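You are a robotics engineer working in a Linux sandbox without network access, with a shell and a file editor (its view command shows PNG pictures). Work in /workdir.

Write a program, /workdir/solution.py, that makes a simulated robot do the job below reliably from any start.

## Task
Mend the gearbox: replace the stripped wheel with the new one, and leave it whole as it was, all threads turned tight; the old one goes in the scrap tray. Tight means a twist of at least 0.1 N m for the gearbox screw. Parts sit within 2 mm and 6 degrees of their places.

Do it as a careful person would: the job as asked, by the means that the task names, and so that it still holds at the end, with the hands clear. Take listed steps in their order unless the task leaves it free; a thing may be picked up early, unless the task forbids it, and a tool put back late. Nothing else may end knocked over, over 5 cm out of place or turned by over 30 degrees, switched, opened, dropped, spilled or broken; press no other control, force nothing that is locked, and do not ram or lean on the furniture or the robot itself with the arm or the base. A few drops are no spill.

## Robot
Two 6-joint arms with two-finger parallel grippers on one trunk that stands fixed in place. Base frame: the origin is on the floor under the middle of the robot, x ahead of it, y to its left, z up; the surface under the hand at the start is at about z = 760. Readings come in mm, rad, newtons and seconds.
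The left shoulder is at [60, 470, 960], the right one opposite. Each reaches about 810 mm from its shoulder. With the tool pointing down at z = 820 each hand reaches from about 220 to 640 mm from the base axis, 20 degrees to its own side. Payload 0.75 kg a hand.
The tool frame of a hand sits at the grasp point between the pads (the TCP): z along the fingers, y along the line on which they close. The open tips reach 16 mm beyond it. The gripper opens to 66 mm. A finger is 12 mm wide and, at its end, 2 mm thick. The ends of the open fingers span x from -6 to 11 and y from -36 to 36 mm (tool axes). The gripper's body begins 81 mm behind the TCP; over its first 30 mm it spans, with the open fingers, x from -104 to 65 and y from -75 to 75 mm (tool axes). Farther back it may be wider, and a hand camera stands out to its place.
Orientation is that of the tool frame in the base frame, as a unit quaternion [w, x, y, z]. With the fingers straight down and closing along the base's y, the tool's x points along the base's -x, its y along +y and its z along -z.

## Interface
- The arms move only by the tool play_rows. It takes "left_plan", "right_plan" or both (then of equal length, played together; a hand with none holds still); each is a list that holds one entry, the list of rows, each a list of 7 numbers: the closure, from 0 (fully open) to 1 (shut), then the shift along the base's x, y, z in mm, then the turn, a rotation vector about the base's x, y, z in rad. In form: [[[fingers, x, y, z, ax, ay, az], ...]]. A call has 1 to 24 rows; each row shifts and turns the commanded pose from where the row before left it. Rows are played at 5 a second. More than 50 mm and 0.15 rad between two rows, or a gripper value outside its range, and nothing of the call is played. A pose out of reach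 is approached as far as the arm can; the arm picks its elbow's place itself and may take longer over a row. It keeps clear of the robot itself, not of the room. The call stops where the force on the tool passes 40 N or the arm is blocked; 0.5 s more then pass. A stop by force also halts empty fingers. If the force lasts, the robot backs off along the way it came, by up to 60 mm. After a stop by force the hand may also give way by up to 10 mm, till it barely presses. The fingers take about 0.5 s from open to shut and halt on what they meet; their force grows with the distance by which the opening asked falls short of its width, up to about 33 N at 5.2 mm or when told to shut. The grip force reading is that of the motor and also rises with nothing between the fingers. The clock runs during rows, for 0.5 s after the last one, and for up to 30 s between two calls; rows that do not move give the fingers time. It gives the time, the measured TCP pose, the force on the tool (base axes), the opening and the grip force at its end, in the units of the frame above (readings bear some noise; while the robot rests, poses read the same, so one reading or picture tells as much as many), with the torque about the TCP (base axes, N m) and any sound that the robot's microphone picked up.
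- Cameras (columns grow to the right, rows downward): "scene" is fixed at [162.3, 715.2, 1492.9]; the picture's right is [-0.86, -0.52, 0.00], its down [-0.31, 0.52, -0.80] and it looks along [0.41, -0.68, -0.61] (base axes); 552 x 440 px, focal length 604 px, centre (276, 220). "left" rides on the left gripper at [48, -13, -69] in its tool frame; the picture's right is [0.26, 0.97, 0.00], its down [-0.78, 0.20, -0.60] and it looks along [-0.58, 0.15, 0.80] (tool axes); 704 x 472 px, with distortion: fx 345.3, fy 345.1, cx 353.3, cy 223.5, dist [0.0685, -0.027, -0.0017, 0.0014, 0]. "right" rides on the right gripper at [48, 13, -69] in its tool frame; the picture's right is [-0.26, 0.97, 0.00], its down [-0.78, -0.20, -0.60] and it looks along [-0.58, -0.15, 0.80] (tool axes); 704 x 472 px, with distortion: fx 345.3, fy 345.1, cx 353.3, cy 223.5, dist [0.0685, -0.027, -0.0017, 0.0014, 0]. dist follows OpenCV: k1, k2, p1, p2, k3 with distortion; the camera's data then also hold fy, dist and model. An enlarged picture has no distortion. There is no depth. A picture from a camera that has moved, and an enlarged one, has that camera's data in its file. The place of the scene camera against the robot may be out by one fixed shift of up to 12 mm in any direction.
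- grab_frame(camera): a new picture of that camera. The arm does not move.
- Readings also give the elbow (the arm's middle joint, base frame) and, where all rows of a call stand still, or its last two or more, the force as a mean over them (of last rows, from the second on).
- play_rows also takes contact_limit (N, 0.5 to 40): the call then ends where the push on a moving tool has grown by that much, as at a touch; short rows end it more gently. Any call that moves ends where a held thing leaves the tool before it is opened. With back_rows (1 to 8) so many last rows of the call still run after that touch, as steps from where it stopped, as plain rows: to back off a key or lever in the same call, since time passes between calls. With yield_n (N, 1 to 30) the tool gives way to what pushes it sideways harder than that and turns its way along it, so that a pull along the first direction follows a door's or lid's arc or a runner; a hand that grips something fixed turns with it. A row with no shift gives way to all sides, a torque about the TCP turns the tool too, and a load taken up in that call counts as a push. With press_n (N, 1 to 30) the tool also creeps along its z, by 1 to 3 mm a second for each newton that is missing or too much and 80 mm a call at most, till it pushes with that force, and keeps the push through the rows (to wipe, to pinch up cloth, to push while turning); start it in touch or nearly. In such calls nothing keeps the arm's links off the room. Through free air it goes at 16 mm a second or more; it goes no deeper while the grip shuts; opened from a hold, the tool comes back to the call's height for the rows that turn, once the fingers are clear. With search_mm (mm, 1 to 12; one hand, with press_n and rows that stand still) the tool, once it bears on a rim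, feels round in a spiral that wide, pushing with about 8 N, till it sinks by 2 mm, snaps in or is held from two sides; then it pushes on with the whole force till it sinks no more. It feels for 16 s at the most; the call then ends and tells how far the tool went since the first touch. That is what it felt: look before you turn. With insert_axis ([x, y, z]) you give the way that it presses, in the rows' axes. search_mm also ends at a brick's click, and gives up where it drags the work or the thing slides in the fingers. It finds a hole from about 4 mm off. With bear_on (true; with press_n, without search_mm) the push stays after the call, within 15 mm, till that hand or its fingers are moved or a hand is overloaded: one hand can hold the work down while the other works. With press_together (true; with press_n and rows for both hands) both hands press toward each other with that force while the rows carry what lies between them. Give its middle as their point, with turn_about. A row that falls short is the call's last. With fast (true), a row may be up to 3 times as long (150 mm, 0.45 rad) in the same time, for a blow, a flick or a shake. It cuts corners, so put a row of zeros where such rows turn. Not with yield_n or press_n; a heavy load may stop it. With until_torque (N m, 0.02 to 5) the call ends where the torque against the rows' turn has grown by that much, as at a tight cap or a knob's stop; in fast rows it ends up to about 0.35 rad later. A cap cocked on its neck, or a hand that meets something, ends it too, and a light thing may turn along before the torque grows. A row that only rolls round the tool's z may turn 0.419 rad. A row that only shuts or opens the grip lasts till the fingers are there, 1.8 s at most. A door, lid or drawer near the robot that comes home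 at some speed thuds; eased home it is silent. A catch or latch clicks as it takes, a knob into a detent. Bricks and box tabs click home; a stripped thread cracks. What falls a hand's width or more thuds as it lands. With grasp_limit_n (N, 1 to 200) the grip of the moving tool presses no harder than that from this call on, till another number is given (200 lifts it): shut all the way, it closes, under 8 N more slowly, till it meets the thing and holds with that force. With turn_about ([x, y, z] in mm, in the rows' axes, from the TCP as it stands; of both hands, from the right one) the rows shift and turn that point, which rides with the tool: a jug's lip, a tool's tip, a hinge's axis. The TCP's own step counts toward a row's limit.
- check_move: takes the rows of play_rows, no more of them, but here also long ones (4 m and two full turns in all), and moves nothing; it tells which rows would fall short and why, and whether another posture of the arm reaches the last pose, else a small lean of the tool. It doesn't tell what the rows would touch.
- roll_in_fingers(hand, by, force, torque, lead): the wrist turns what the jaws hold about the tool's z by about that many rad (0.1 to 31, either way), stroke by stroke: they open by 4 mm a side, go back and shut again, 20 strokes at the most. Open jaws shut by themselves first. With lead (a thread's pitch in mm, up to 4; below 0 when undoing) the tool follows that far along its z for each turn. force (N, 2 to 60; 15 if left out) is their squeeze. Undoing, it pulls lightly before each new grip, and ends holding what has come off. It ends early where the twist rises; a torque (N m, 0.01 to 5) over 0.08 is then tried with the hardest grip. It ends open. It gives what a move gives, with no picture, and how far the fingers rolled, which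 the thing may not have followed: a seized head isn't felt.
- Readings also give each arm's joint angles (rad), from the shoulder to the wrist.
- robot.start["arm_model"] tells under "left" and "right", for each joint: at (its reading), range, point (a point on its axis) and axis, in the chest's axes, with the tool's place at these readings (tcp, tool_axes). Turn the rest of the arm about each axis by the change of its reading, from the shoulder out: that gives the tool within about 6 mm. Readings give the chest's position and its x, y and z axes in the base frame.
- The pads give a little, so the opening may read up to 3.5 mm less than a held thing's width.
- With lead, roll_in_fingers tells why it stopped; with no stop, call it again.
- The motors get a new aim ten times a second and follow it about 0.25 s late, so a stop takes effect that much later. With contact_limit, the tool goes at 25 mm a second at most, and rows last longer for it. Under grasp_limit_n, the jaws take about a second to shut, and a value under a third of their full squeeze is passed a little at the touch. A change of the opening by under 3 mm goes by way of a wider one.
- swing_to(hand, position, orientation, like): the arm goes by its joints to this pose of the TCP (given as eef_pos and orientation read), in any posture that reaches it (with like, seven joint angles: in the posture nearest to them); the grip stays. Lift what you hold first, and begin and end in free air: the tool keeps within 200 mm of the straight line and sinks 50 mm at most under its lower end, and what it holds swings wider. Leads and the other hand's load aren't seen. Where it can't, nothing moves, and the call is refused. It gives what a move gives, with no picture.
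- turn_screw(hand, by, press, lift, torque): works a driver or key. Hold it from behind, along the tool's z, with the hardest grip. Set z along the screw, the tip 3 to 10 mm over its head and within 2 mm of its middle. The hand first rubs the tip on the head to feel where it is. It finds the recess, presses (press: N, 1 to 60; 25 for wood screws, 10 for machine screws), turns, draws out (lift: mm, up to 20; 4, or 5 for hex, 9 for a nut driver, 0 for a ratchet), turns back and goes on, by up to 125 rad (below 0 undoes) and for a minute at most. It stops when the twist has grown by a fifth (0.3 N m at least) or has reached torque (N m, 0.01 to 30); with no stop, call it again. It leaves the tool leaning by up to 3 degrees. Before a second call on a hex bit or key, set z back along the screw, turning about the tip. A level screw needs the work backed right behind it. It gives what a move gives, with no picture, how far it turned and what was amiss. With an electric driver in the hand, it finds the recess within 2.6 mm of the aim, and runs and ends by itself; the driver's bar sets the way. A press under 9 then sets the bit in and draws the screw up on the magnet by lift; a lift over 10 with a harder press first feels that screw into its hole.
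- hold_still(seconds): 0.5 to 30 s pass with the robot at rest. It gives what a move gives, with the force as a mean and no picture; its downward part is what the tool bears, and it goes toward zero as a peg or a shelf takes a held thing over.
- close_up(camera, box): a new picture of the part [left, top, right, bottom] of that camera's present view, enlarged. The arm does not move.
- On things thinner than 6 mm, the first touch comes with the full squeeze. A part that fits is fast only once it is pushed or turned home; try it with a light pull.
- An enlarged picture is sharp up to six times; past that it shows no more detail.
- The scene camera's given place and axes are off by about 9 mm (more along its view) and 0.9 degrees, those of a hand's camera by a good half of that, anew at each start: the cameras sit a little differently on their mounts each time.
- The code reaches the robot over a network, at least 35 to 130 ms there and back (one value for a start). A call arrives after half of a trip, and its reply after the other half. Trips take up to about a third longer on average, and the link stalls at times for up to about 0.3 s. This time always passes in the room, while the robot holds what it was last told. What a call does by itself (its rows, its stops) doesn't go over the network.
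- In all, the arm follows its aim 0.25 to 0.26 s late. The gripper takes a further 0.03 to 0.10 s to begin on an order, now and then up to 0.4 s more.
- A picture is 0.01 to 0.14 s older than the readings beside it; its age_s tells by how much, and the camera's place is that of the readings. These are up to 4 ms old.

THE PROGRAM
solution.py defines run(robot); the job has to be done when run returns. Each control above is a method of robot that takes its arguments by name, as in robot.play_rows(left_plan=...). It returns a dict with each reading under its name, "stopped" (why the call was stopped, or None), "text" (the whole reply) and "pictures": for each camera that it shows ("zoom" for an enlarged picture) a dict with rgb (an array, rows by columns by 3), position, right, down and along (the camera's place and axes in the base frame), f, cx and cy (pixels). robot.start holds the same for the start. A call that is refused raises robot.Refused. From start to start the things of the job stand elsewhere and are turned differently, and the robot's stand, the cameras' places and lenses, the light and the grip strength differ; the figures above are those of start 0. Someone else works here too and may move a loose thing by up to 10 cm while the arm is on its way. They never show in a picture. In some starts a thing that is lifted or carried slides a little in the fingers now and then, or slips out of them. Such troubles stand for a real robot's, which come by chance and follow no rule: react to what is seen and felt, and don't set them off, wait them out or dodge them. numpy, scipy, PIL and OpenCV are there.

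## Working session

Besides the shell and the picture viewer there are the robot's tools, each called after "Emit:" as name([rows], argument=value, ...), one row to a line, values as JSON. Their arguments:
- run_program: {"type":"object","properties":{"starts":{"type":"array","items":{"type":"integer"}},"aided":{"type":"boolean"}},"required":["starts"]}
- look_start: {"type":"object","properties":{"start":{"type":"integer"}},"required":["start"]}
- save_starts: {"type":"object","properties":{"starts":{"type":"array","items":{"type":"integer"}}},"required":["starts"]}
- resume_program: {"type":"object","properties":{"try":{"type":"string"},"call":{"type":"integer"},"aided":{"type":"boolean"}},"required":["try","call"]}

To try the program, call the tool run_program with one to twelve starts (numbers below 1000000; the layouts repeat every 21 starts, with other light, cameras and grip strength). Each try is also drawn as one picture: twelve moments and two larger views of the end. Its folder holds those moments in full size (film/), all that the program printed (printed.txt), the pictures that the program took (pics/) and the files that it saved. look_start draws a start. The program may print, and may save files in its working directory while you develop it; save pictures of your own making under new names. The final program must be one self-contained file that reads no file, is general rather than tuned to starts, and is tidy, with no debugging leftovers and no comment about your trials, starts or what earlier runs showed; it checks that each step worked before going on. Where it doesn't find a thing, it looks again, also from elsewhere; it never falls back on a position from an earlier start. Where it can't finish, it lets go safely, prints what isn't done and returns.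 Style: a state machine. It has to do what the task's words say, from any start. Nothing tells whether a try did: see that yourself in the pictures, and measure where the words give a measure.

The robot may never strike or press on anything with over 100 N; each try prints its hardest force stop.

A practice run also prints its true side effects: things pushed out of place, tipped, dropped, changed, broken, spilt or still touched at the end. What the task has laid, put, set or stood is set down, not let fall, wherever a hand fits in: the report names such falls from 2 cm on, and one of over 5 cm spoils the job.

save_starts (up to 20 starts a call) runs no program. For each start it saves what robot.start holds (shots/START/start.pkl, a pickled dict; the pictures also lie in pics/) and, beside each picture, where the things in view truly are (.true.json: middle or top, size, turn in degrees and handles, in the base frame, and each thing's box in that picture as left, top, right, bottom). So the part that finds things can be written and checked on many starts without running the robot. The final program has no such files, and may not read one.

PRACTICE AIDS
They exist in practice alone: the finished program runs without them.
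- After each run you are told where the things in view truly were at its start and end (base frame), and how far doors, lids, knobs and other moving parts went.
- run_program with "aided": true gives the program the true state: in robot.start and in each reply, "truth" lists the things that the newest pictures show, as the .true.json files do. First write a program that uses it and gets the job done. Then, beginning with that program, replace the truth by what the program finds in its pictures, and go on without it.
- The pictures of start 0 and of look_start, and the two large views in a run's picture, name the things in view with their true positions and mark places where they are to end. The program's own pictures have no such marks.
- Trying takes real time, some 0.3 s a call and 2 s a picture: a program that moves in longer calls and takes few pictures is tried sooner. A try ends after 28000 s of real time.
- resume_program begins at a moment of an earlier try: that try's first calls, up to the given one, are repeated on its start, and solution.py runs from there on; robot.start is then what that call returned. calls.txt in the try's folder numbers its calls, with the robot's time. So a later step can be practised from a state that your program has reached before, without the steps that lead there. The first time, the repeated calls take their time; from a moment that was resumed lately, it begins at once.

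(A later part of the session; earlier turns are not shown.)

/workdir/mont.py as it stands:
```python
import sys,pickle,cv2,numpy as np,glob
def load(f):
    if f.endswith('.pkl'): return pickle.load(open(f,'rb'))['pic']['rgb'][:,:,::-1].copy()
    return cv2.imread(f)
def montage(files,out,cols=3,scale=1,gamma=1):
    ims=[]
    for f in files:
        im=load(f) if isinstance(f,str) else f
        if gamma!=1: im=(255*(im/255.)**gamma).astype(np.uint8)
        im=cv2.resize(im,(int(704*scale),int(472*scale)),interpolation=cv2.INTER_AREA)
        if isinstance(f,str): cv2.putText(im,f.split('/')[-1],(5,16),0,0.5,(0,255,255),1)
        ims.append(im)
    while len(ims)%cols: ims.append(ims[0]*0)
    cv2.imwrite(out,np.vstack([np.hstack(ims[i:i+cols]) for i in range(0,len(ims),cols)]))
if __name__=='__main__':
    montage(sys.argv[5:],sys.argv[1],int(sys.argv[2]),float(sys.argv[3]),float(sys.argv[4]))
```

```bash
cd /workdir; cat src/e_screws.py src/g_states.py
```

```text
# ---------------------------------------------------------------- a screw, turned between the fingertips

TURN = 2 * np.pi
THREAD = 6.0  # mm that a screw travels from tight to free, one a turn
HEAD_TOP, HEAD_WIDTH = 46.8, 9.7
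PAUSE, HOVER = 4.0, 15.0  # the fingertips pause so far above the ear, and hover so far above that
WIDE, NARROW = 22.0, 14.5
SHORT_STROKE = 0.95
BRISK, SLOW = 0.4, 0.05  # rad a row


def arc(first, last, pace=BRISK):
    return np.linspace(first, last, int(abs(last - first) / pace) + 2)[1:]


class Screw:
    """One of the cover's screws. Once undone, it stays hanging in the cover's ear."""

    def __init__(self, arm, place):
        self.arm, self.place, self.azimuth = arm, place * [1, 1, 0], arm.azimuth(place)
        self.top, self.angle = HEAD_TOP, None
        self.choose_stance()

    def choose_stance(self):
        """The least lean that reaches the screw, and the roll angles at which the fingers have room to open."""
        for self.lean in np.radians(np.arange(0, 14, 0.5)):
            if self.arm.reaches(self.pose(0), bend=0.58):
                break
        else:
            raise Trouble("a screw is out of reach")
        self.angles = [angle for angle in np.linspace(-2.9, 2.9, 117)
                       if abs(np.sin(self.azimuth + angle - bearing(self.place))) < 0.48]

    def pose(self, angle, height=PAUSE):
        """The tool round the head at a roll angle, with its fingertips that high over the cover's ear."""
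        point = self.place + UP * (EAR_TOP + height + 5)
        return hand_pose(point, self.azimuth, self.lean, angle, grip=(2.5, 0, TIP_Z - 5))

    def span(self, angle):
        """The angles at which to grip and to let go, for a stroke of that angle or as near it as can be."""
        return min(((first, last) for first in self.angles for last in self.angles),
                   key=lambda pair: abs(pair[1] - pair[0] - angle) + 0.01 * abs(sum(pair)))

    def sight_head(self):
        """A close view, and the middle of the head's top if it is as high as reckoned."""
        guess = frame(self.place + UP * self.top)
        view = self.arm.look_closely(guess[:3, 3], 150)
        votes, head = view.likely_places(HEAD, guess, 8, 0.15, 1)[0]
        if votes < 0.25:
            raise Trouble("a screw's head is not to be seen")
        return view, head[:3, 3]

    def rise(self):
        """Find the head from two sides; tells how far it stands above its seat."""
        arm, across, total = self.arm, [], 0
        for roll in (-1.45, 1.45)[::1 if arm.joints[ROLL] < 0 else -1]:
            arm.travel(self.pose(roll), gap=30, above=HOVER + 3)
            view, point = self.sight_head()
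            ray = point - view.pose[:3, 3]
            across.append(np.eye(3) - np.outer(ray, ray) / (ray @ ray))
            total = total + across[-1] @ point
        top = np.linalg.solve(sum(across), total)
        if norm(across[-1] @ (top - point)) > 1.5 or not -2 < top[2] - HEAD_TOP < THREAD + 4:
            raise Trouble("two views of a screw disagree")
        self.place, self.top, self.angle = top * [1, 1, 0], top[2], None
        self.choose_stance()
        return self.top - HEAD_TOP

    def lift_off(self):
        """The path on which the fingers open wide and leave the head."""
        return [WIDE, WIDE] + [self.arm.nudged(self.arm.joints, UP * height) for height in (8, 18)]

    def hover(self, angle):
        """Bring the open fingers over the head at that angle and see where it is now. Gives the pattern of its recess."""
        arm = self.arm
        if self.angle is None:
            arm.travel(self.pose(angle), gap=WIDE, above=HOVER)
        else:
            goal = arm.nudged(arm.joints_for(self.pose(angle)), UP * HOVER)
            arm.go(self.lift_off() + [goal + np.eye(6)[ROLL] * (roll - goal[ROLL])
                                      for roll in arc(arm.joints[ROLL], goal[ROLL])])
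        arm.swing_to(arm.joints)
        view, top = self.sight_head()
        if norm(top[:2] - self.place[:2]) > 4:
            raise Trouble("a screw is not where it was")
        self.place, self.angle = self.place + 0.7 * (top * [1, 1, 0] - self.place), angle
        gray = view.from_above(top, 2.9, 0.1)[0].mean(axis=2)
        return cv2.GaussianBlur(gray, None, 1) - cv2.GaussianBlur(gray, None, 6)

    def grip(self):
        """Come down wide round the head, narrow the fingers, stand them on the cover's ear and shut them."""
        arm, target = self.arm, self.pose(self.angle, 0)
        for depth in (2.5, 4, 4, 4, 4):
            arm.come_down(self.pose(self.angle), HOVER, within=(2.2, 1.8, 3.2))
            arm.go([NARROW, arm.edge_to(target, press=depth)])
            if arm.is_at(target, within=(3, 2.5, 2.2 + 4 * self.lean)):
                arm.set_gap(0)
                if abs(arm.gap - HEAD_WIDTH) < 1.8:
                    return
            arm.go(self.lift_off())
        raise Trouble("the fingers get no hold of a screw's head")

    def stroke(self, last, pace=BRISK):
        """From the hover: grip the head and turn it to that angle. Tells whether the fingers stayed on it."""
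        arm, first = self.arm, self.angle
        self.grip()
        head = carry(inv(arm.tool), self.place + UP * self.top) * [1, 0, 1]
        arm.trace([arm.rolled(angle, head) for angle in arc(0, last - first, pace)])
        self.top = np.clip(self.top + (last - first) / TURN, HEAD_TOP, HEAD_TOP + THREAD)
        self.angle = last
        return arm.gap > HEAD_WIDTH - 1.8

    def turn(self, turns):
        """Turn by about so many turns, outward if above 0."""
        left = turns * TURN
        while left * np.sign(turns) > 1.2:
            first, last = self.span(left)
            self.hover(first)
            self.stroke(last)
            left -= last - first
        if self.angle is not None:
            self.arm.go(self.lift_off())

    def undo(self):
        for _ in range(4):
            left = THREAD - self.rise()
            if left < 1.8:
                return self.turn(max(left, 0) + 0.8)
            self.turn(left + 0.2)
        raise Trouble("a screw does not come out")

    def run_in(self):
        """Turn the screw in till about a turn or less is left."""
        for _ in range(4):
            turns = min(self.rise() - 0.7, THREAD - 0.5)
            if turns < 0.9:
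                return
            self.turn(-turns)
        raise Trouble("a screw does not go in")

    def tighten(self):
        """Short strokes, till the head stands still while the fingers, at full squeeze, slip round it; then slow ones."""
        first, last = self.span(-SHORT_STROKE)
        before, slips = self.hover(first), 0
        for _ in range(24):
            kept = self.stroke(last)
            after = self.hover(first)
            still = cv2.matchTemplate(before, after[4:-4, 4:-4], cv2.TM_CCOEFF_NORMED).max() > 0.85
            before, slips = after, slips + kept if still else 0
            if slips == 2:
                break
        else:
            raise Trouble("a screw keeps turning")
        for _ in range(3):
            self.stroke(last, SLOW)
            self.hover(first)
        if self.rise() > 1.8:
            raise Trouble("a screw is stuck above its seat")


# ---------------------------------------------------------------- the state machine

class State(Enum):
    LOCATE = "find the gearbox"
    UNDO_SCREWS = "undo the screws"
    COVER_OFF = "take off the cover"
    RING_OFF = "take off the thrust ring"
    SCRAP_WHEEL = "put the stripped wheel in the scrap tray"
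    WHEEL_ON = "fit the new wheel"
    RING_ON = "fit the thrust ring"
    COVER_ON = "fit the cover"
    DO_UP_SCREWS = "turn the screws tight"
    CLEAR = "take the hands away"
    DONE = "done"


TRIES = 7


class Job:
    """Each state does its step, checks it and names the next; after a Trouble it is entered afresh."""

    def __init__(self, robot):
        self.bench = Bench(robot)
        self.left, self.right = self.bench.arms["left"], self.bench.arms["right"]
        self.state = State.LOCATE
        self.failures = Counter()
        self.screws, self.undone, self.tight = [], set(), set()

    def run(self):
        while self.state is not State.DONE:
            try:
                self.state = self.step()
            except (Trouble, self.bench.robot.Refused) as trouble:
                print(f"{self.state.value}: {trouble}")
                self.failures[self.state] += 1
                self.bench.let_go()
                if self.failures[self.state] == TRIES:
                    return self.give_up()
        print("The gearbox is mended.")

    def step(self):
        return getattr(self, self.state.name.lower())()

    def give_up(self):
        states = list(State)
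        print("Not done: " + "; ".join(state.value for state in states[states.index(self.state):-1]))
        try:
            self.bench.use(None)
        except (Trouble, self.bench.robot.Refused) as trouble:
            print(f"{State.CLEAR.value}: {trouble}")

    def locate(self):
        bench = self.bench
        bench.locate_kit(self.failures[State.LOCATE])
        cover = bench.find(COVER, self.left)
        yaw = EAR_BEARING + wrapped(2 * (yaw_of(cover) - EAR_BEARING)) / 2
        bench.gearbox = frame(cover[:3, 3] * [1, 1, 0], UP * yaw)
        places = carry(bench.gearbox, [(EAR_RADIUS, 0, 0), (-EAR_RADIUS, 0, 0)])
        self.screws = [Screw(bench.nearest_arm(place), place) for place in places]
        return State.UNDO_SCREWS

    def undo_screws(self):
        for screw in sorted(self.screws, key=lambda screw: screw.arm is self.left):
            if screw not in self.undone:
                self.bench.use(screw.arm)
                screw.undo()
                self.undone.add(screw)
        return State.COVER_OFF

    def take_off(self, part):
        bench, arm = self.bench, self.left
        if norm(bench.find_ready(part, arm)[:2, 3]) < 70:
            yaw = yaw_of(bench.gearbox)
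            place = bench.free_place(part, yaw + np.array([0.0, 0.4, 0.8]))
            bench.take(arm, part, place, arm.azimuth(np.zeros(3)) + yaw_of(place) - yaw)
            bench.lay_down(place)
            if norm(bench.find(part, arm)[:2, 3]) < 70:
                raise Trouble(f"the {part.name} is still on the gearbox")

    def cover_off(self):
        self.bench.find(NEW_WHEEL, self.left)
        self.take_off(COVER)
        return State.RING_OFF

    def ring_off(self):
        self.take_off(RING)
        return State.SCRAP_WHEEL

    def scrap_wheel(self):
        bench, arm = self.bench, self.right
        bench.find(TRAY, arm)
        bench.find_ready(OLD_WHEEL, arm)
        bench.take(arm, OLD_WHEEL, bench.tray_floor(), np.pi / 2)
        bench.lay_down(bench.tray_floor())
        wheel, tray = bench.find(OLD_WHEEL, arm), bench.find(TRAY, arm)
        if np.abs(carry(inv(tray), wheel[:3, 3])).max() > 18 or tilt_of(wheel) > 0.15:
            raise Trouble("the stripped wheel does not lie in the tray")
        return State.WHEEL_ON

    def fit(self, part):
        bench, arm = self.bench, self.left
        if not self.is_seated(part):
            bench.find_ready(part, arm)
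            bench.take(arm, part, bench.seat(part), arm.azimuth(np.zeros(3)))
            bench.insert(bench.seat(part))
            if not self.is_seated(part):
                raise Trouble(f"the {part.name} does not sit in its place")

    def is_seated(self, part):
        bench = self.bench
        if part is COVER and norm(bench.places[COVER][:2, 3]) < 20:
            return bench.is_seated(part, bench.look_at(self.left, UP * 50))
        return bench.is_seated(part, bench.open_gearbox(self.left))

    def wheel_on(self):
        self.fit(NEW_WHEEL)
        return State.RING_ON

    def ring_on(self):
        self.fit(RING)
        return State.COVER_ON

    def cover_on(self):
        self.fit(COVER)
        return State.DO_UP_SCREWS

    def do_up_screws(self):
        for screw in sorted(self.screws, key=lambda screw: screw.arm is self.right):
            if screw not in self.tight:
                self.bench.use(screw.arm)
                screw.run_in()
                screw.tighten()
                self.tight.add(screw)
        return State.CLEAR

    def clear(self):
        self.bench.use(None)
        return State.DONE


def run(robot):
    Job(robot).run()
```

```bash
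cd /workdir; cat src/f_job.py
```

```text
# ---------------------------------------------------------------- finding and moving the parts

BOARD_HEIGHT = 772.0
CARRY_HEIGHT = 76.0
ASKEW = 0.3  # rad of tilt from which a part is first laid flat
# Where each camera first looks at the board from: the point below the hand, its height, the hand's roll.
SURVEY = {"right": [((0, -70), 170, 0.0), ((10, -130), 150, 1.7), ((-10, -90), 140, -1.7), ((-20, -50), 115, 0.3)],
          "left": [((10, 70), 170, 0.0), ((20, 130), 150, -1.7), ((10, 90), 140, 1.7), ((10, 50), 115, -0.3)]}
SEARCH = [(20, 200), (110, 180), (-40, 110), (80, 300), (-60, 280), (90, 40), (0, 0), (-50, -120), (90, -140), (60, -270)]
LEVEL = [2, 2, .4, .02, .02, .1]
TILTED = [4, 4, 6, .2, .2, .1]
SLANTED = [3, 3, 5, .12, .12, .15]
SEATED = [.5, .5, 3, .03, .03, .03]
HELD = [3, .7, 3, .02, .1, .03]
SLID = [4, .7, 4, .05, .3, .1]


def aloft(pose):
    return raised(pose, CARRY_HEIGHT + 45 * np.sin(tilt_of(pose)) - pose[2, 3])


def discs(part, pose):
    return [(*carry(pose, (x, 0, 0))[:2], radius) for x, radius in part.footprint]


def recognised(view, part, fit, share=0.6):
    x, y = fit.pose[:2, 3]
    return (fit.share > share and fit.count > 0.3 * len(part.shape.points) and -160 < x < 185 and abs(y) < 420
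            and view.colour(carry(fit.pose, part.face)) == part.colour)


def lying_flat(part, pose):
    """The pose made level, at the height at which the part can lie there."""
    point = pose[:3, 3] * [1, 1, 0]
    if part is TRAY or np.abs(point - TRAY_PLACE).max() < 45:
        height = TRAY_PLACE[2]
    elif norm(point) < 20:
        height = part.seat
    else:
        height = 0 if np.all(np.abs(point - BOARD_MIDDLE)[:2] < np.array(BOARD_SIZE) / 2) else -BOARD_THICKNESS
    return frame(point + UP * height, UP * yaw_of(pose))


def spot(view, part, guess, half):
    """The pose of a part in a view, sought in a square round a guess; None if it is not there."""
    def merit(fit):
        return fit.score - 10 * abs(np.sin(yaw_of(fit.pose) - yaw_of(guess)))

    if part is TRAY:
        view = view.in_red()
    seeds = [guess] + [pose for _, pose in view.likely_places(part.shape, guess, half, 1, 3)]
    seeds = [lying_flat(part, seed) for seed in seeds]
    if not part.round:
        seeds = [seed @ frame(turn=UP * yaw) for seed in seeds for yaw in np.arange(12) * np.pi / 12]
    fits = sorted((Fit([view], part.shape, seed, LEVEL, reaches=(5, 3)) for seed in seeds), key=merit, reverse=True)
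    level = [fit for fit in fits if recognised(view, part, fit)]
    if level and level[0].share > 0.8:
        return level[0].pose
    tilted = [Fit([view], part.shape, fit.guess, TILTED, starts=12, reaches=(10, 6)) for fit in fits[:3]]
    ranked = [(merit(fit) + 6, fit) for fit in level] + [(merit(fit), fit) for fit in tilted if recognised(view, part, fit)]
    return max(ranked, key=lambda entry: entry[0])[1].pose if ranked else None


def spot_slanted(view, part, point, half, share):
    """The pose of a part that leans on something or lies on top of it."""
    yaws = [0.0] if part.round else np.arange(12) * np.pi / 12
    fit = max((Fit([view], part.shape, seed, SLANTED, starts=3, reaches=(10, 6))
               for seed in view.likely_slants(part, point, half)), key=lambda fit: fit.score)
    fit = max((Fit([view], part.shape, fit.pose @ frame(turn=UP * yaw), SLANTED) for yaw in yaws),
              key=lambda fit: fit.score)
    return fit.pose if recognised(view, part, fit, share) else None


def hints(view, part, point, half):
    """Poses in which a view seems to show the part: on the board, on the table beside it, or askew."""
    for height in (0, -BOARD_THICKNESS):
        pose = spot(view, part, frame((*point[:2], height)), half)
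        if pose is not None:
            yield pose
    pose = None if part is TRAY else spot_slanted(view, part, point, half, 0.55)
    if pose is not None:
        yield pose


class Bench:
    """Both arms, and what is known of where the parts are."""

    def __init__(self, robot):
        self.robot = robot
        self.arms = {name: Arm(robot, name) for name in ("right", "left")}
        self.at_work = None
        self.held = None
        self.gearbox = frame(turn=UP * EAR_BEARING)
        self.places = {part: self.seat(part) for part in (COVER, RING, OLD_WHEEL)}
        self.places[TRAY] = frame(TRAY_PLACE)
        self.taken = []

    def seat(self, part):
        return raised(self.gearbox, part.seat)

    def use(self, arm):
        """Park the other arm, so that this one has the room."""
        if self.at_work not in (None, arm):
            self.at_work.travel(self.at_work.rest_pose())
        self.at_work = arm
        return arm

    def nearest_arm(self, *points):
        return min(self.arms.values(), key=lambda arm: max(arm.distance(point) for point in points))

    # -- looking

    def locate_kit(self, attempt):
        """Find the board, and teach each arm from several views where it truly is. Each attempt looks from other places."""
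        self.use(None)
        pictures = {}
        for arm in self.arms.values():
            arm.forget()
            if attempt:
                point = np.array([260 + 15 * attempt, arm.side * (230 - 15 * attempt), 1075])
                arm.travel(hand_pose(point, 0.2 * (-1) ** attempt), gap=FULL_GAP)
            pictures[arm] = [arm.picture() if attempt else arm.first_picture]
        views = {arm: arm.view_of(pictures[arm][0]) for arm in self.arms.values()}
        kit = find_board(views.values(), BOARD_HEIGHT)
        for arm, view in views.items():
            arm.rough_kit = kit
            arm.sight_board(view)
            arm.swing_to(arm.joints_for(arm.rest_pose()))
        for arm in self.arms.values():
            self.use(arm)
            sightings = 0
            for point, height, roll in SURVEY[arm.name]:
                away = np.r_[point, 0] - arm.shoulder * [1, 1, 0]
                place = arm.shoulder * [1, 1, 0] + away * min(1, 545 / norm(away)) + UP * (height + 8 * attempt)
                arm.travel(hand_pose(place, bearing(away), roll=roll + 0.3 * np.sin(2 * attempt)), gap=FULL_GAP)
                pictures[arm].append(arm.picture())
                sightings += arm.sight_board(arm.view_of(pictures[arm][-1]))
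            if sightings < 3 or not arm.sight_fingers(pictures[arm]):
                raise Trouble(f"the {arm.name} camera does not make out the board and the fingers")

    def look_at(self, arm, point, roll=0.0, distance=76):
        point = np.r_[point[:2], max(point[2], 30)]

        def outlook(lean):
            return [hand_pose(point, arm.azimuth(point), lean, roll, grip=(18 - 0.3 * distance, 0, distance))]

        self.use(arm).travel(*outlook(arm.least_lean(outlook)), gap=FULL_GAP)
        return arm.look()

    def look_for(self, arm, part, guess):
        """A view of the place where the part should be, and its pose there or None."""
        if part is not COVER and norm(guess[:2, 3]) < 8:
            view = self.open_gearbox(arm)
            if self.is_seated(part, view):
                return view, self.seat(part)
        else:
            middle = carry(guess, UP * part.height / 2)
            roll = wrapped(bearing(-guess[:3, 2]) - arm.azimuth(middle)) * (tilt_of(guess) > ASKEW)
            view = self.look_at(arm, middle, np.clip(roll, -2.5, 2.5), distance=140 if part is TRAY else 76)
        flat = lying_flat(part, guess)
        if part is not TRAY and (tilt_of(guess) > ASKEW or guess[2, 3] > flat[2, 3] + 10):
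            return view, spot_slanted(view, part, guess[:3, 3], 20, 0.62)
        return view, spot(view, part, guess, 25)

    def search(self, arm, part):
        """Looks where the part was last, round about there, and then from one lookout after the other."""
        last = self.places.get(part, frame((*SEARCH[0], 0)))
        if part in self.places:
            view, pose = self.look_for(arm, part, last)
            yield pose
            yield from (self.look_for(arm, part, hint)[1] for hint in hints(view, part, last[:3, 3], 130))
        for roll in (0.0, 1.7, -1.7):
            for point in sorted(np.c_[SEARCH, np.zeros(len(SEARCH))], key=lambda point: norm(point - last[:3, 3])):
                view = self.look_at(self.nearest_arm(point), point, roll, distance=150)
                yield from (self.look_for(arm, part, hint)[1] for hint in hints(view, part, point, 160))

    def find(self, part, arm):
        """Where the part is now, as this arm sees it."""
        for pose in self.search(arm, part):
            if pose is not None:
                if part is COVER and pose[:3, 0] @ self.places[part][:3, 0] < 0:
                    pose = pose @ frame(turn=UP * np.pi)  # both ears look alike; it keeps the way round that it had
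                self.places[part] = pose
                return pose
        raise Trouble(f"the {part.name} is nowhere to be seen")

    def open_gearbox(self, arm):
        """A view into the gearbox, which also tells how it stands in its cradle."""
        for roll in (0.0, 0.6, -0.6):
            view = self.look_at(arm, UP * 40, roll)
            fit = Fit([view], HOUSING, self.gearbox, [1.5, 1.5, .2, .003, .003, .02], starts=8)
            if fit.share > 0.48 and fit.count > 60:
                self.gearbox = frame(fit.pose[:3, 3] * [1, 1, 0], UP * yaw_of(fit.pose))
                return view
        raise Trouble("the open gearbox is not to be made out")

    def is_seated(self, part, view):
        fit = Fit([view], part.shape, self.seat(part), SEATED, starts=4)
        return recognised(view, part, fit, 0.48) and norm(fit.step[:3]) < 1.8 and norm(fit.step[3:]) < 0.06

    def obstacles(self, part):
        """x, y and radius of what else takes up room on the board."""
        return np.array(FIXTURES + self.taken + [disc for other, pose in self.places.items() if other is not part
                                                 for disc in discs(other, pose)])

    def free_place(self, part, yaws):
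        """A pose on the board, at one of these yaws, that leaves room round the part and is near the gearbox."""
        others = self.obstacles(part)

        def merit(pose):
            room = min((norm(others[:, :2] - (x, y), axis=1) - others[:, 2] - radius).min()
                       for x, y, radius in discs(part, pose))
            return min(room, 22) - 0.03 * norm(pose[:2, 3])

        rim = part.footprint[0][1]
        return max((frame((x, y, 0), UP * yaw) for yaw in yaws
                    for x in np.arange(rim - 88, 115, 6) for y in np.arange(70, 298 - rim, 6)), key=merit)

    def tray_floor(self, yaw=0.0):
        return frame(self.places[TRAY][:3, 3], UP * yaw)

    def spare_place(self, part, yaw):
        return self.tray_floor(yaw) if part is OLD_WHEEL else self.free_place(part, [yaw])

    def hindrance(self, part):
        """The way toward what the part leans on or lies too near to for a plain grip; None if it lies well."""
        pose = self.places[part]
        if tilt_of(pose) > ASKEW:
            return -pose[:3, 2] * [1, 1, 0]
        if part is RING and norm(pose[:2, 3]) > 8:
            x, y, radius = min(self.obstacles(part), key=lambda disc: norm(disc[:2] - pose[:2, 3]) - disc[2])
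            if norm((x, y) - pose[:2, 3]) < radius + 24:
                return (x, y, pose[2, 3]) - pose[:3, 3]
        return None

    # -- handling

    def salvage(self, arm, part):
        """Pick up a part that lies askew or hemmed in, with the fingers clear of the hindrance, and lay it flat."""
        source, options = self.places[part], []
        toward = bearing(self.hindrance(part) @ source[:3, :3])
        for azimuth in (toward, toward + np.pi):
            target = self.spare_place(part, yaw_of(self.gearbox))
            if part.round:
                target = frame(target[:3, 3], UP * (arm.azimuth(target[:3, 3]) - azimuth))
            for lean in np.radians(np.arange(-25, 41, 5)):
                grasp = grasp_pose(UP * part.tips, azimuth, lean)
                if all(arm.reaches(pose @ grasp, bend=0.55) for pose in (source, target, aloft(source), aloft(target))):
                    headroom = min(carry(pose @ grasp, PALM)[:, 2].min() for pose in (source, target))
                    options.append((min(headroom, 75) - 30 * abs(lean - 0.15), grasp, target))
        merit, grasp, target = max(options, key=lambda option: option[0], default=(0, None, None))
        if merit < 20:
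            raise Trouble(f"the {part.name} lies where the {arm.name} hand cannot take it")
        self.pick(arm, part, source, source @ grasp)
        self.lay_down(target)

    def find_ready(self, part, arm):
        """Find a part so that it can be taken; one that lies badly is first laid flat."""
        for _ in range(3):
            pose = self.find(part, arm)
            if self.hindrance(part) is None:
                return pose
            self.salvage(arm, part)
        raise Trouble(f"the {part.name} does not come to lie flat")

    def take(self, arm, part, target, azimuth):
        """Pick a part up from where it was just seen, such that at the target the fingers will lean along the azimuth."""
        def grasp(lean):
            return grasp_pose(UP * part.tips, azimuth - yaw_of(target), lean)

        source = self.places[part]
        if part.round:
            source = source @ frame(turn=UP * (arm.azimuth(source[:3, 3]) - azimuth + yaw_of(target) - yaw_of(source)))
        stations = (source, target, aloft(source), aloft(target))
        lean = arm.least_lean(lambda lean: [pose @ grasp(lean) for pose in stations])
        self.pick(arm, part, source, source @ grasp(lean))

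    def pick(self, arm, part, pose, tool):
        rise = part.height - part.tips + 10
        self.use(arm).travel(raised(tool, rise + 8), gap=part.width + 14)
        arm.come_down(tool, rise, within=(2, 2.5, 1.4))
        arm.set_gap(0)
        if abs(arm.gap - part.width) > 2.5:
            raise Trouble(f"the fingers missed the {part.name}")
        in_hand = inv(arm.tool) @ pose
        in_hand[1, 3] = (inv(tool) @ pose)[1, 3]
        self.held = (part, in_hand)
        self.lift()

    def lift(self):
        arm, (part, in_hand) = self.at_work, self.held
        rise = (aloft(arm.tool @ in_hand) - arm.tool @ in_hand)[2, 3]
        if rise > 0:
            arm.glide(*[raised(arm.tool, z) for z in np.linspace(0, rise, int(rise / 15) + 2)[1:]])
        self.check_grip()

    def check_grip(self):
        part = self.held[0]
        if abs(self.at_work.gap - part.width) > 3:
            raise Trouble(f"the {part.name} has left the fingers")

    def check_hold(self):
        """Make sure that the part is still in the fingers, and see how it sits there."""
        arm, (part, in_hand) = self.at_work, self.held
        self.check_grip()
        view = arm.look_closely(carry(arm.tool, TIP), 280) if part is RING else arm.view_of(arm.picture())
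        for spread, starts in ((HELD, 12), (SLID, 60)):
            fit = Fit([view], part.shape, arm.tool @ in_hand, spread, pivot=arm.tool @ frame((3, 0, 13)),
                      starts=starts, reaches=(16, 10, 6))
            if fit.share > 0.6:
                self.held = (part, inv(arm.tool) @ fit.pose)
                return True
        return False

    def carry_to(self, target):
        arm, (part, in_hand) = self.at_work, self.held
        start = aloft(arm.tool @ in_hand)
        way = step_between(start, aloft(target))
        count = int(max(norm(way[:3]) / 45, norm(way[3:]) / 0.3)) + 1
        arm.swing_to(arm.joints)
        arm.glide(*[stepped(start, way * k / count) @ inv(in_hand) for k in range(1, count + 1)], learn=0.6)

    def lay_down(self, target):
        """Carry the held part to a free place, and let go once it rests there."""
        arm, part = self.at_work, self.held[0]
        self.carry_to(target)
        self.check_hold()
        tool = target @ inv(self.held[1])
        arm.come_down(raised(tool, 10), 16, within=(3, 3, 3.5))
        if self.lower(tool, 10) > 5.5:
            self.taken.append((*target[:2, 3], 20))
            raise Trouble(f"something is in the way of the {part.name}")
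        self.release()

    def insert(self, target):
        """Carry the held part over the gearbox, bring it down to its seat and let go."""
        arm, part = self.at_work, self.held[0]
        self.carry_to(target)
        for nudge in [np.zeros(3)] * 2 + [1.3 * heading(k * TURN / 3) * (part is not RING) for k in range(3)]:
            if not self.check_hold():
                raise Trouble(f"the {part.name} sits badly in the fingers")
            tool = frame(nudge) @ target @ inv(self.held[1])
            arm.come_down(raised(tool, part.entry + 5), 16, within=(1.2, 1.0, 2.5))
            if part is RING:
                # Pressed, the thin ring would cock: it is set over the shaft's tip and slides the last few mm.
                on_tip = raised(tool, part.entry - 2)
                arm.go([arm.edge_to(on_tip)])
                if arm.miss(on_tip)[2] < -2:
                    arm.go([arm.edge_to(on_tip, press=1)])
                if arm.is_at(on_tip, within=(1.7, 1.4, 2.5)):
                    return self.release()
            elif self.lower(tool, part.entry + 5) < 4.5:
                return self.release()
            self.lift()
        raise Trouble(f"the {part.name} does not go down to its place")

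    def lower(self, tool, height):
        """Go down to a pose in steps and press lightly; tells how far above it the hand has come to a halt."""
        arm = self.at_work
        for z in np.linspace(height, -3, int((height + 3) / 9) + 2)[1:]:
            step = raised(tool, max(z, 0))
            arm.go([arm.edge_to(step, press=max(-z, 0))])
            if arm.miss(step)[2] < -5:
                break
        return -arm.miss(tool)[2]

    def release(self):
        arm, (part, in_hand) = self.at_work, self.held
        self.places[part], self.held = arm.tool @ in_hand, None
        arm.set_gap(part.width + 12)
        arm.glide(raised(arm.tool, part.height - part.tips + 20))

    def let_go(self):
        """Set down what is held, free the fingers and lift them clear."""
        arm = self.at_work
        for way in (self.set_aside, self.set_down):
            if self.held is not None and abs(arm.gap - self.held[0].width) < 3:
                try:
                    way(arm, *self.held)
                except (Trouble, self.robot.Refused) as trouble:
                    print(f"setting down: {trouble}")
        if self.held is not None:
            part, in_hand = self.held
            self.places[part], self.held = lying_flat(part, arm.tool @ in_hand), None
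        if arm is not None:
            arm.trace([min(max(arm.gap + 5, 14), FULL_GAP), arm.nudged(arm.joints, UP * 30)])

    def set_aside(self, arm, part, in_hand):
        self.lift()
        self.lay_down(self.spare_place(part, yaw_of(arm.tool @ in_hand)))

    def set_down(self, arm, part, in_hand):
        height = (arm.tool @ in_hand)[2, 3]
        self.lower(raised(arm.tool, -height), height)
        self.release()
```

```bash
cd /workdir; cat harness.py; cut -c1-200 runs/047_start65/dev.txt | head -60; ls runs/047_start65 | head -50
```

```text
import sys,pickle,time,os,traceback,copyreg,functools
sys.path.insert(0,'/workdir')
import numpy as np, cv2, lib, viz
from lib import *
def part_by_name(n): return {p.name:p for p in (COVER,RING,OLD_WHEEL,NEW_WHEEL,TRAY)}[n]
copyreg.pickle(Part,lambda p:(part_by_name,(p.name,)))
LOG=open('dev.txt','w',buffering=1) if os.path.basename(os.getcwd())!='workdir' else sys.stdout
def log(*a): print(f'[{SPY.n} {SPY.t:.0f}]',*a,file=LOG)
def say(*a): log(*a); print(f'[{SPY.n}]',*a,flush=True)
lib.print=say
class Spy:
    def __init__(s,robot,n=0):
        s._r=robot; s.start=robot.start; s.Refused=robot.Refused; s.n=n; s.t=0; s.log=[]; s.last=None; s.truth=None; s.origin=None
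        s.see(robot.start)
    def see(s,r):
        if r.get('truth'):
            s.truth=r['truth']
            for t in s.truth:
                if t['name']=='gearbox kit board': s.origin=np.array([t['centre'][0]-40,t['centre'][1]+20,772])
    def __getattr__(s,name):
        f=getattr(s._r,name)
        def call(**k):
            try: r=f(**k)
            except s.Refused as e: log('REFUSED',name,e); raise
            s.n+=1; s.t=r.get('time_s',s.t); s.last=r; s.see(r)
            if r.get('stopped'): log(f'STOP {name}:',r['stopped'])
            text=' / '.join(l for l in r['text'].split('\n') if not l.startswith(('left_','right_','chest','time_s','left joints','right joints','truth')))
            if any(w in text for w in('out of reach','sound','heard','thud','click','crack')): log(f'{name}:',text[:300])
            s.log.append((s.n,name,k,{a:b for a,b in r.items() if a not in('pictures','truth')}))
            return r
        return call
def show(v,items=(),tag=''):
    cv2.imwrite(f'v{SPY.n:04d}_{tag}.jpg',viz.draw(v,items,f'{SPY.n} {tag}'),[1,88])
def keep(v,tag,**extra):
    d=dict(v.__dict__); d['rgb']=v.rgb.astype(np.uint8); d.pop('gray'); d.pop('fit',None); d.pop('picture',None); d['hidden']=np.packbits(v.hidden); d.update(extra)
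    pickle.dump(d,open(f'k{SPY.n:04d}_{tag}.pkl','wb'))
NAMES={'cover':'gearbox cover','thrust ring':'brass thrust ring','stripped wheel':'stripped wheel','new wheel':'wheel','scrap tray':'scrap tray'}
def truth(name):
    return ' '.join('T(%d,%d,%d y%d t%d)'%(*(np.array(t['centre'][:2])-SPY.origin[:2]),t['foot_top_z'][name=='gearbox screw']-772,t['yaw'],t['tilt']) for t in SPY.truth or [] if t['name']==NAMES.get(name,name) and SPY.origin is not None and 'centre' in t)
def P(pose): return 'None' if pose is None else '(%.1f,%.1f,%.1f y%.1f t%.1f)'%(*pose[:3,3],np.degrees(yaw_of(pose)),np.degrees(tilt_of(pose)))
def V(v): return '('+','.join('%.1f'%x for x in v)+')'
def patch(owner,name):
    f=getattr(owner,name)
    def deco(g):
        setattr(owner,name,lambda *a,**k:g(f,*a,**k))
    return deco
FITS=[]
@patch(Fit,'__init__')
def _(f,s,*a,**k): f(s,*a,**k); FITS.append(s); del FITS[:-80]
def fit_of(pose):
    return next((x for x in FITS[::-1] if x.pose is pose),None)
def F(x): return '' if x is None else f'n{x.count} s{x.share:.2f} dev{norm(x.deviation):.1f}'
def tint(v,part,pose): return v.colour(carry(pose,part.face))
@patch(Arm,'sight_board')
def _(f,s,v):
    before=s.true_camera(s.joints,s.errors); ok=f(s,v); x=FITS[-1]
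    tip=lambda c:carry(c@inv(s.mount(s.errors)),(4,0,16)); seen=inv(x.pose)@before
    log(f'   board {s.name} {ok} {F(x)} innov',V(tip(seen)-tip(before)),'resid',V(tip(seen)-tip(s.true_camera(s.joints,s.errors))))
    if JOB.state is State.LOCATE or not ok: show(v,[(BOARD,np.eye(4) if ok else x.pose)],'board')
    return ok
@patch(Arm,'sight_fingers')
def _(f,s,p):
    e=s.errors.copy(); ok=f(s,p); log('   fingers',s.name,ok,F(FITS[-1]),'change',V(s.errors[6:9]-e[6:9]),V((s.errors[9:12]-e[9:12])*1e3),'off',V(s.errors[:6]*1e3)); return ok
@patch(lib,'spot')
def _(f,v,part,guess,half):
    t=time.process_time(); pose=f(v,part,guess,half); log('  spot',part.name,half,P(pose),F(fit_of(pose)),tint(v,part,pose) if pose is not None else '',truth(part.name),'%.1fs'%(time.process_time()-t))
    show(v,[(part.shape,guess if pose is None else pose)],'spot'); keep(v,'spot',guess=guess,half=half,part=part.name); return pose
@patch(lib,'spot_slanted')
def _(f,v,part,point,half,share):
    t=time.process_time(); pose=f(v,part,point,half,share); x=fit_of(pose) or FITS[-1]; log('  slant',part.name,half,pose is not None,P(x.pose),'dir %.0f'%np.degrees(bearing(x.pose[:3,2])),F(x),tint(v,part,x.pose),truth(part.name),'%.1fs'%(time.process_time()-t))
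    show(v,[(part.shape,x.pose)],'slant'); keep(v,'spot',guess=frame(point),half=half,part=part.name); return pose
@patch(Bench,'open_gearbox')
def _(f,s,arm):
    v=f(s,arm); log('  housing',P(s.gearbox),F(FITS[-1])); return v
@patch(Bench,'is_seated')
def _(f,s,part,v):
    ok=f(s,part,v); x=FITS[-1]; log('  seated',part.name,ok,P(x.pose),F(x),tint(v,part,x.pose),truth(part.name)); show(v,[(part.shape,x.pose)],'seated'); keep(v,'seated',guess=s.seat(part),part=part.name); return ok
@patch(Bench,'check_hold')
def _(f,s):
    part,before=s.held; r=f(s); x=FITS[-1]; log('  hold',part.name,r,'gap',s.at_work.gap,P(x.pose),F(x),'step',V(x.step*[1,1,1,57,57,57]),truth(part.name)); show(x.views[0],[(part.shape,x.pose)],'hold'); keep(x.views[0],'hold',guess=x.guess,pivot=x.pivot,part=part.name); return r
@patch(Bench,'pick')
def _(f,s,arm,part,pose,tool):
    log('  pick',part.name,P(pose),'lean %.1f'%np.degrees(np.pi-tilt_of(tool))); f(s,arm,part,pose,tool); log('  picked gap',arm.gap,'F',arm.reply[arm.name+'_wrist_force'])
@patch(Bench,'lower')
def _(f,s,tool,h):
    r=f(s,tool,h); a=s.at_work; log('  lowered %.1f'%r,P(a.tool@s.held[1]),'F',a.reply[a.name+'_wrist_force'],'gap',a.gap); return r
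@patch(Bench,'release')
def _(f,s):
    a=s.at_work; log('  release',s.held[0].name,P(a.tool@s.held[1])); f(s)
@patch(Arm,'come_down')
def _(f,s,tool,*a,**k):
    n=SPY.n
    try: r=f(s,tool,*a,**k); return r
    finally: SPY.n-n==1 and s.gap<26 and s.gap>20 and JOB.bench.held is None or log('   down x%d'%(SPY.n-n),'miss',V(s.miss(tool)),'lead',V((s.lead-USUAL_LEAD)[1]*1e3),'F',s.reply[s.name+'_wrist_force'],'bend %.2f'%s.joints[2])
@patch(Screw,'__init__')
def _(f,s,arm,place):
    f(s,arm,place); log('  screw',V(place),arm.name,'dist %.0f'%arm.distance(place),'lean %.0f'%np.degrees(s.lean),'span',V(s.span(7)),V(s.span(-.95)))
@patch(Screw,'sight_head')
def _(f,s):
    v,p=f(s); log('   head',V(p-s.place)); show(v,[(HEAD,frame(p))],'head'); return v,p
@patch(Screw,'rise')
def _(f,s):
    r=f(s); log('  rise %.2f'%r,'top %.2f'%(s.top),V(s.place),truth('gearbox screw')); return r
@patch(Screw,'stroke')
def _(f,s,last,*pace):
    first=s.angle; n=len(SPY.log); r=f(s,last,*pace); h=s.arm.name; a,b=SPY.log[-2][3],SPY.log[-1][3]
    log('  stroke %.2f..%.2f'%(first,last),*pace,r,'gap',a[h+'_finger_gap'],b[h+'_finger_gap'],'grip',b[h+'_gripper_force'],'end',V(s.arm.miss(s.pose(last,0))),'F',b[h+'_wrist_force'],'M',b[h+'_torque'][2]); return r
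@patch(Screw,'grip')
def _(f,s):
    n=SPY.n; a=s.arm
    try: f(s)
    finally: log('   land x%d'%(SPY.n-n-2),'miss',V(a.miss(s.pose(s.angle,0))),'shift',V((a.lead-USUAL_LEAD)[1,1:3]*1e3),'F',a.reply[a.name+'_wrist_force'],'gap',a.gap,'bend %.2f'%a.joints[2])
LAST={}
@patch(Screw,'hover')
def _(f,s,a):
    r=f(s,a)
    if id(s) in LAST: log('  ncc %.2f'%cv2.matchTemplate(LAST[id(s)],r[4:-4,4:-4],cv2.TM_CCOEFF_NORMED).max(),V(s.place),truth('gearbox screw'))
    LAST[id(s)]=r; return r
STOP_AT=None; MAX_FAIL=7
class Halt(Exception): pass
@patch(Job,'step')
def _(f,s):
    LOOKS[0]=0; _state(); log('=====',s.state.name); print(f'{s.state.value[:0]}{list(State).index(s.state)}@{SPY.n}',end=' ')
    if s.state is STOP_AT or sum(s.failures.values())>=MAX_FAIL: raise Halt
    return f(s)
JOB=None
def _state():
    job=JOB
    if job is None or SPY.n in SPY.states: return
    b=job.bench; r=b.robot; b.robot=None; old={}
    for n,a in b.arms.items(): a.robot=None; old[n]=a.reply,a.first_picture; a.first_picture=None; a.reply={k:v for k,v in a.reply.items() if k not in('pictures','truth')}
    try: SPY.states[SPY.n]=pickle.dumps(job)
    finally:
        b.robot=r
        for n,a in b.arms.items(): a.robot=r; a.reply,a.first_picture=old[n]
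for _n in('swing_to','picture'):
    @patch(Arm,_n)
    def _(f,s,*a,**k): _state(); return f(s,*a,**k)
def begin(robot,run=None,n=None):
    global SPY,JOB
    if run is None:
        SPY=Spy(robot); SPY.states={}; JOB=Job(SPY)
    else:
        first,origin=pickle.load(open(f'/workdir/runs/{run}/first.pkl','rb'))
        states={k:v for k,v in pickle.load(open(f'/workdir/runs/{run}/states.pkl','rb')).items() if k<=n}; job=pickle.loads(states.pop(n))
        SPY=Spy(robot,n); SPY.states=states; job.bench.robot=SPY; SPY.origin=origin
        for a in job.bench.arms.values():
            a.robot=SPY; a.first_picture=first[a.name]
            if a.name+'_eef_pos' in robot.start: a.take(robot.start)
        JOB=job
    pickle.dump(({n:a.first_picture for n,a in JOB.bench.arms.items()},SPY.origin),open('first.pkl','wb'))
    return JOB
def end():
    _state(); pickle.dump(SPY.states,open('states.pkl','wb')); pickle.dump(SPY.log,open('log.pkl','wb')); say('END t %.0f cpu %.0f'%(SPY.t,time.process_time()))
def guarded(f):
    def run(robot):
        try: f(robot)
        except Halt: pass
        except Exception: traceback.print_exc(file=sys.stdout); traceback.print_exc(file=LOG)
        finally: end()
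    return run
LOOKS=[0]
@patch(Bench,'find')
def _(f,s,*a): LOOKS[0]=0; return f(s,*a)
@patch(Bench,'look_at')
def _(f,s,*a,**k):
    LOOKS[0]+=1
    if LOOKS[0]>MAX_LOOKS: say('too many looks'); raise Halt
    return f(s,*a,**k)
MAX_LOOKS=99
DROPS={}
@patch(Bench,'carry_to')
def _(f,s,target):
    part,in_hand=s.held; plan=DROPS.get(part.name)
    if plan:
        share=plan.pop(0)
        if share is not None:
            a=s.at_work; start=aloft(a.tool@in_hand); mid=stepped(start,step_between(start,aloft(target))*share)
            f(s,mid); log('  DROP',part.name,P(a.tool@in_hand)); print('drop',part.name,V((a.tool@in_hand)[:3,3]),end=' ')
            a.set_gap(part.width+8); SPY.hold_still(seconds=1); a.set_gap(0); s.check_grip()
    return f(s,target)
[0 0] ===== LOCATE
[0 0]    board right True n229 s0.99 dev2.0 innov (12.3,-23.8,-8.7) resid (0.0,-0.0,0.0)
[1 12]    board left True n146 s0.99 dev0.6 innov (3.5,-3.3,-4.3) resid (-0.0,-0.0,-0.0)
[5 26]    board right True n144 s0.97 dev2.7 innov (9.2,5.4,1.5) resid (0.1,0.1,0.0)
[8 31]    board right True n179 s0.90 dev2.9 innov (-10.6,-7.2,0.9) resid (0.0,-0.1,0.4)
[11 37]    board right True n108 s0.94 dev0.9 innov (-0.1,-0.7,-0.0) resid (-0.0,-0.1,0.0)
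[14 40]    board right True n134 s0.99 dev1.0 innov (0.0,0.2,-0.1) resid (0.0,0.1,-0.0)
[14 40]    fingers right False n63 s0.49 dev1.9 change (0.0,0.0,0.0) (0.0,0.0,0.0) off (-3.6,1.1,0.9,14.0,54.0,-91.4)
[14 40] find the gearbox: the right camera does not make out the board and the fingers
[15 43] ===== LOCATE
[23 54]    board right True n190 s0.90 dev2.1 innov (12.8,-26.1,-9.4) resid (0.0,-0.0,0.0)
[24 66]    board left True n147 s0.98 dev1.0 innov (3.0,-5.6,-9.1) resid (-0.1,0.2,-0.6)
[28 78]    board right True n148 s0.94 dev1.9 innov (7.6,6.5,2.6) resid (0.1,0.0,0.1)
[31 84]    board right True n127 s0.89 dev2.4 innov (-14.5,-4.9,0.7) resid (-0.1,-0.0,0.3)
[34 89]    board right True n118 s0.93 dev1.1 innov (0.9,-0.8,-0.2) resid (0.1,-0.1,-0.1)
[37 93]    board right True n158 s0.99 dev0.9 innov (-0.5,0.2,0.0) resid (-0.2,0.1,0.0)
[37 93]    fingers right False n57 s0.45 dev1.5 change (0.0,0.0,0.0) (0.0,0.0,0.0) off (-3.3,1.7,9.3,13.8,45.2,-89.4)
[37 93] find the gearbox: the right camera does not make out the board and the fingers
[38 95] ===== LOCATE
[46 106]    board right True n196 s0.87 dev2.0 innov (15.2,-21.7,-9.7) resid (0.0,-0.0,0.0)
[47 116]    board left True n94 s1.00 dev0.8 innov (1.7,-4.4,-6.6) resid (-0.1,0.1,-0.1)
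[51 128]    board right True n84 s0.93 dev2.0 innov (5.3,-2.7,2.5) resid (0.1,-0.1,0.1)
[54 133]    board right True n179 s0.96 dev2.3 innov (-14.9,4.0,0.8) resid (-0.0,0.0,0.1)
[57 139]    board right True n110 s0.94 dev1.3 innov (0.6,-1.1,-0.1) resid (0.1,-0.2,-0.0)
[60 143]    board right True n140 s1.00 dev0.8 innov (0.1,0.2,-0.1) resid (0.0,0.1,-0.0)
[60 143]    fingers right False n53 s0.41 dev1.4 change (0.0,0.0,0.0) (0.0,0.0,0.0) off (-3.1,1.1,6.2,13.3,48.2,-88.6)
[60 143] find the gearbox: the right camera does not make out the board and the fingers
[61 145] ===== LOCATE
[69 156]    board right True n207 s0.93 dev2.1 innov (12.7,-26.2,-8.9) resid (0.0,-0.0,0.0)
[70 167]    board left True n162 s1.00 dev0.7 innov (3.5,-4.3,-6.3) resid (-0.0,0.0,-0.1)
[74 180]    board right True n136 s0.97 dev2.0 innov (6.7,3.8,1.3) resid (0.1,0.0,0.0)
[77 185]    board right True n191 s0.95 dev2.2 innov (-14.4,-1.5,0.5) resid (-0.0,-0.0,0.2)
[80 190]    board right True n113 s0.95 dev1.7 innov (1.3,-1.1,-0.1) resid (0.2,-0.2,0.0)
[83 194]    board right True n142 s1.00 dev0.6 innov (0.3,0.2,0.2) resid (0.1,0.0,0.1)
[83 194]    fingers right False n48 s0.38 dev1.4 change (0.0,0.0,0.0) (0.0,0.0,0.0) off (-3.3,4.3,1.6,12.0,50.1,-90.1)
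[83 194] find the gearbox: the right camera does not make out the board and the fingers
[84 197] ===== LOCATE
[92 208]    board right True n230 s0.89 dev2.1 innov (15.3,-21.6,-9.1) resid (0.0,-0.0,0.0)
[93 218]    board left True n94 s1.00 dev0.7 innov (1.0,-2.5,-6.4) resid (-0.1,0.1,-0.1)
[97 230]    board right True n156 s0.94 dev1.4 innov (2.3,4.8,1.6) resid (0.1,0.0,0.1)
[100 235]    board right True n150 s0.93 dev2.7 innov (-16.4,-1.5,0.9) resid (-0.1,0.0,0.4)
[103 240]    board right True n137 s0.97 dev1.1 innov (1.0,-0.6,-0.1) resid (0.1,-0.1,-0.0)
[106 244]    board right True n164 s0.99 dev0.7 innov (-0.0,0.2,0.2) resid (-0.0,0.1,0.1)
[106 244]    fingers right False n82 s0.64 dev2.5 change (0.0,0.0,0.0) (0.0,0.0,0.0) off (-3.0,3.2,6.3,13.6,46.4,-87.8)
[106 244] find the gearbox: the right camera does not make out the board and the fingers
[107 246] ===== LOCATE
[115 257]    board right True n203 s0.95 dev2.1 innov (12.6,-26.2,-8.6) resid (0.0,-0.0,0.0)
[116 267]    board left True n166 s1.00 dev0.6 innov (3.0,-4.0,-5.4) resid (-0.0,0.0,-0.0)
[120 279]    board right True n127 s0.96 dev2.0 innov (5.7,4.3,0.8) resid (0.1,0.1,0.1)
[123 283]    board right True n186 s0.97 dev2.5 innov (-14.9,-0.6,0.5) resid (-0.1,-0.1,0.2)
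[126 289]    board right True n119 s0.98 dev1.3 innov (1.1,-0.9,0.0) resid (0.2,-0.2,0.1)
[129 292]    board right True n146 s1.00 dev0.6 innov (0.2,0.1,0.1) resid (0.1,0.0,0.0)
[129 292]    fingers right False n49 s0.38 dev1.4 change (0.0,0.0,0.0) (0.0,0.0,0.0) off (-3.5,5.1,1.3,12.8,49.1,-91.3)
[129 292] find the gearbox: the right camera does not make out the board and the fingers
[130 295] ===== LOCATE
[138 306]    board right True n254 s0.98 dev1.6 innov (17.0,-5.0,-8.4) resid (0.0,-0.0,0.0)
[139 317]    board left True n96 s1.00 dev1.3 innov (21.6,16.5,-5.2) resid (-0.1,0.3,-0.1)
[143 329]    board right True n148 s0.96 dev1.6 innov (3.1,-2.1,0.5) resid (0.1,0.0,0.1)
[146 333]    board right True n183 s0.94 dev3.2 innov (-19.9,5.4,0.3) resid (-0.1,-0.0,0.1)
[149 338]    board right True n139 s0.99 dev1.2 innov (1.1,-0.8,-0.1) resid (0.1,-0.1,-0.0)
calls.txt
dev.txt
film
film.png
first.pkl
log.pkl
pics
printed.txt
solution.py
states.pkl
v0000_board.jpg
v0001_board.jpg
v0005_board.jpg
v0008_board.jpg
v0011_board.jpg
v0014_board.jpg
v0023_board.jpg
v0024_board.jpg
v0028_board.jpg
v0031_board.jpg
v0034_board.jpg
v0037_board.jpg
v0046_board.jpg
v0047_board.jpg
v0051_board.jpg
v0054_board.jpg
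v0057_board.jpg
v0060_board.jpg
v0069_board.jpg
v0070_board.jpg
v0074_board.jpg
v0077_board.jpg
v0080_board.jpg
v0083_board.jpg
v0092_board.jpg
v0093_board.jpg
v0097_board.jpg
v0100_board.jpg
v0103_board.jpg
v0106_board.jpg
v0115_board.jpg
v0116_board.jpg
v0120_board.jpg
v0123_board.jpg
v0126_board.jpg
v0129_board.jpg
v0138_board.jpg
v0139_board.jpg
v0143_board.jpg
v0146_board.jpg
```

```bash
cd /workdir; ls runs/047_start65/pics | head -30; cat viz.py; cat runs/047_start65/calls.txt | head -20 | cut -c1-200; cat runs/047_start65/pics/$(ls runs/047_start65/pics | grep json | head -1) | head -50
```

```text
000_left.json
000_left.png
000_right.json
000_right.png
000_scene.json
000_scene.png
007_right.json
007_right.png
011_right.json
011_right.png
015_right.json
015_right.png
019_right.json
019_right.png
026_right.json
026_right.png
030_left.json
030_left.png
037_right.json
037_right.png
041_right.json
041_right.png
045_right.json
045_right.png
048_right.json
048_right.png
056_right.json
056_right.png
060_left.json
060_left.png
import lib,cv2,numpy as np,pickle
from lib import *
from mont import montage
np.set_printoptions(precision=2,suppress=True,linewidth=170)
def cam_of(p):
    T=np.eye(4); T[:3,:3]=Rotation.from_matrix(np.array([p['right'],p['down'],p['along']]).T).as_matrix(); T[:3,3]=p['position']; return T
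def draw(v,items=(),text='',gamma=0.7,mask=True):
    im=(255*(v.rgb[:,:,::-1]/255.)**gamma).astype(np.uint8).copy()
    if mask:
        c,_=cv2.findContours(v.hidden.copy(),cv2.RETR_LIST,cv2.CHAIN_APPROX_SIMPLE); cv2.drawContours(im,c,-1,(255,120,0),1)
    for it in items:
        shape,pose=it[:2]; ch=v.in_sight(shape,pose)
        if not ch.any(): continue
        z=np.sqrt(v.focal[0]/345)
        P,n,off,w=v.edge_offsets(shape,pose,ch,2*z)
        for p,o in zip(v.project(P),off): cv2.circle(im,tuple((p*16).astype(int)),20,(0,255,0) if abs(o)<z else (0,0,255),-1,cv2.LINE_AA,4)
    cv2.putText(im,text,(5,20),0,0.6,(0,255,255),2); return im
def kload(f):
    d=pickle.load(open(f,'rb')); v=View.__new__(View); v.__dict__.update(d); v.rgb=v.rgb.astype(np.float32); v.gray=v.rgb.mean(2)
    v.hidden=np.unpackbits(v.hidden)[:v.gray.size].reshape(v.gray.shape); return v
def ray(v,uv):
    K=np.array([[v.focal[0],0,v.centre[0]],[0,v.focal[1],v.centre[1]],[0,0,1]]); n=cv2.undistortPoints(np.array(uv,float).reshape(-1,1,2),K,np.array(v.distortion,float)).reshape(-1,2)
    return np.c_[n,np.ones(len(n))]@v.pose[:3,:3].T
def back(v,uv,z):
    r=ray(v,uv); return v.pose[:3,3]+r*((z-v.pose[2,3])/r[:,2])[:,None]
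def lines(im,v,P,col=(0,0,255),closed=True):
    cv2.polylines(im,[(v.project(np.array(P,float))*16).astype(np.int32)],closed,col,1,cv2.LINE_AA,4)
def ring(c,r): return np.array([np.array(c,float)+r*heading(a) for a in np.arange(60)*np.pi/30])
1 11.7 s swing_to
2 21.6 s swing_to
3 22.5 s swing_to
4 25.9 s play_rows
5 25.9 s grab_frame
6 28.4 s swing_to
7 30.8 s play_rows
8 30.8 s grab_frame
9 33.5 s swing_to
10 36.6 s play_rows
11 36.7 s grab_frame
12 37.8 s swing_to
13 40.0 s play_rows
14 40.0 s grab_frame
15 42.7 s play_rows
16 43.6 s swing_to
17 47.2 s play_rows
18 48.0 s swing_to
19 50.6 s play_rows
20 50.7 s grab_frame
{"position": [298.2, 60.5, 1069.4], "right": [-0.2503, 0.968, 0.021], "down": [0.7853, 0.1902, 0.5893], "along": [0.5664, 0.164, -0.8077], "f": 345.3, "cx": 353.3, "cy": 223.5, "fy": 345.1, "dist": [0.0685, -0.027, -0.0017, 0.0014, 0], "model": "radial", "age_s": 0.031}
```

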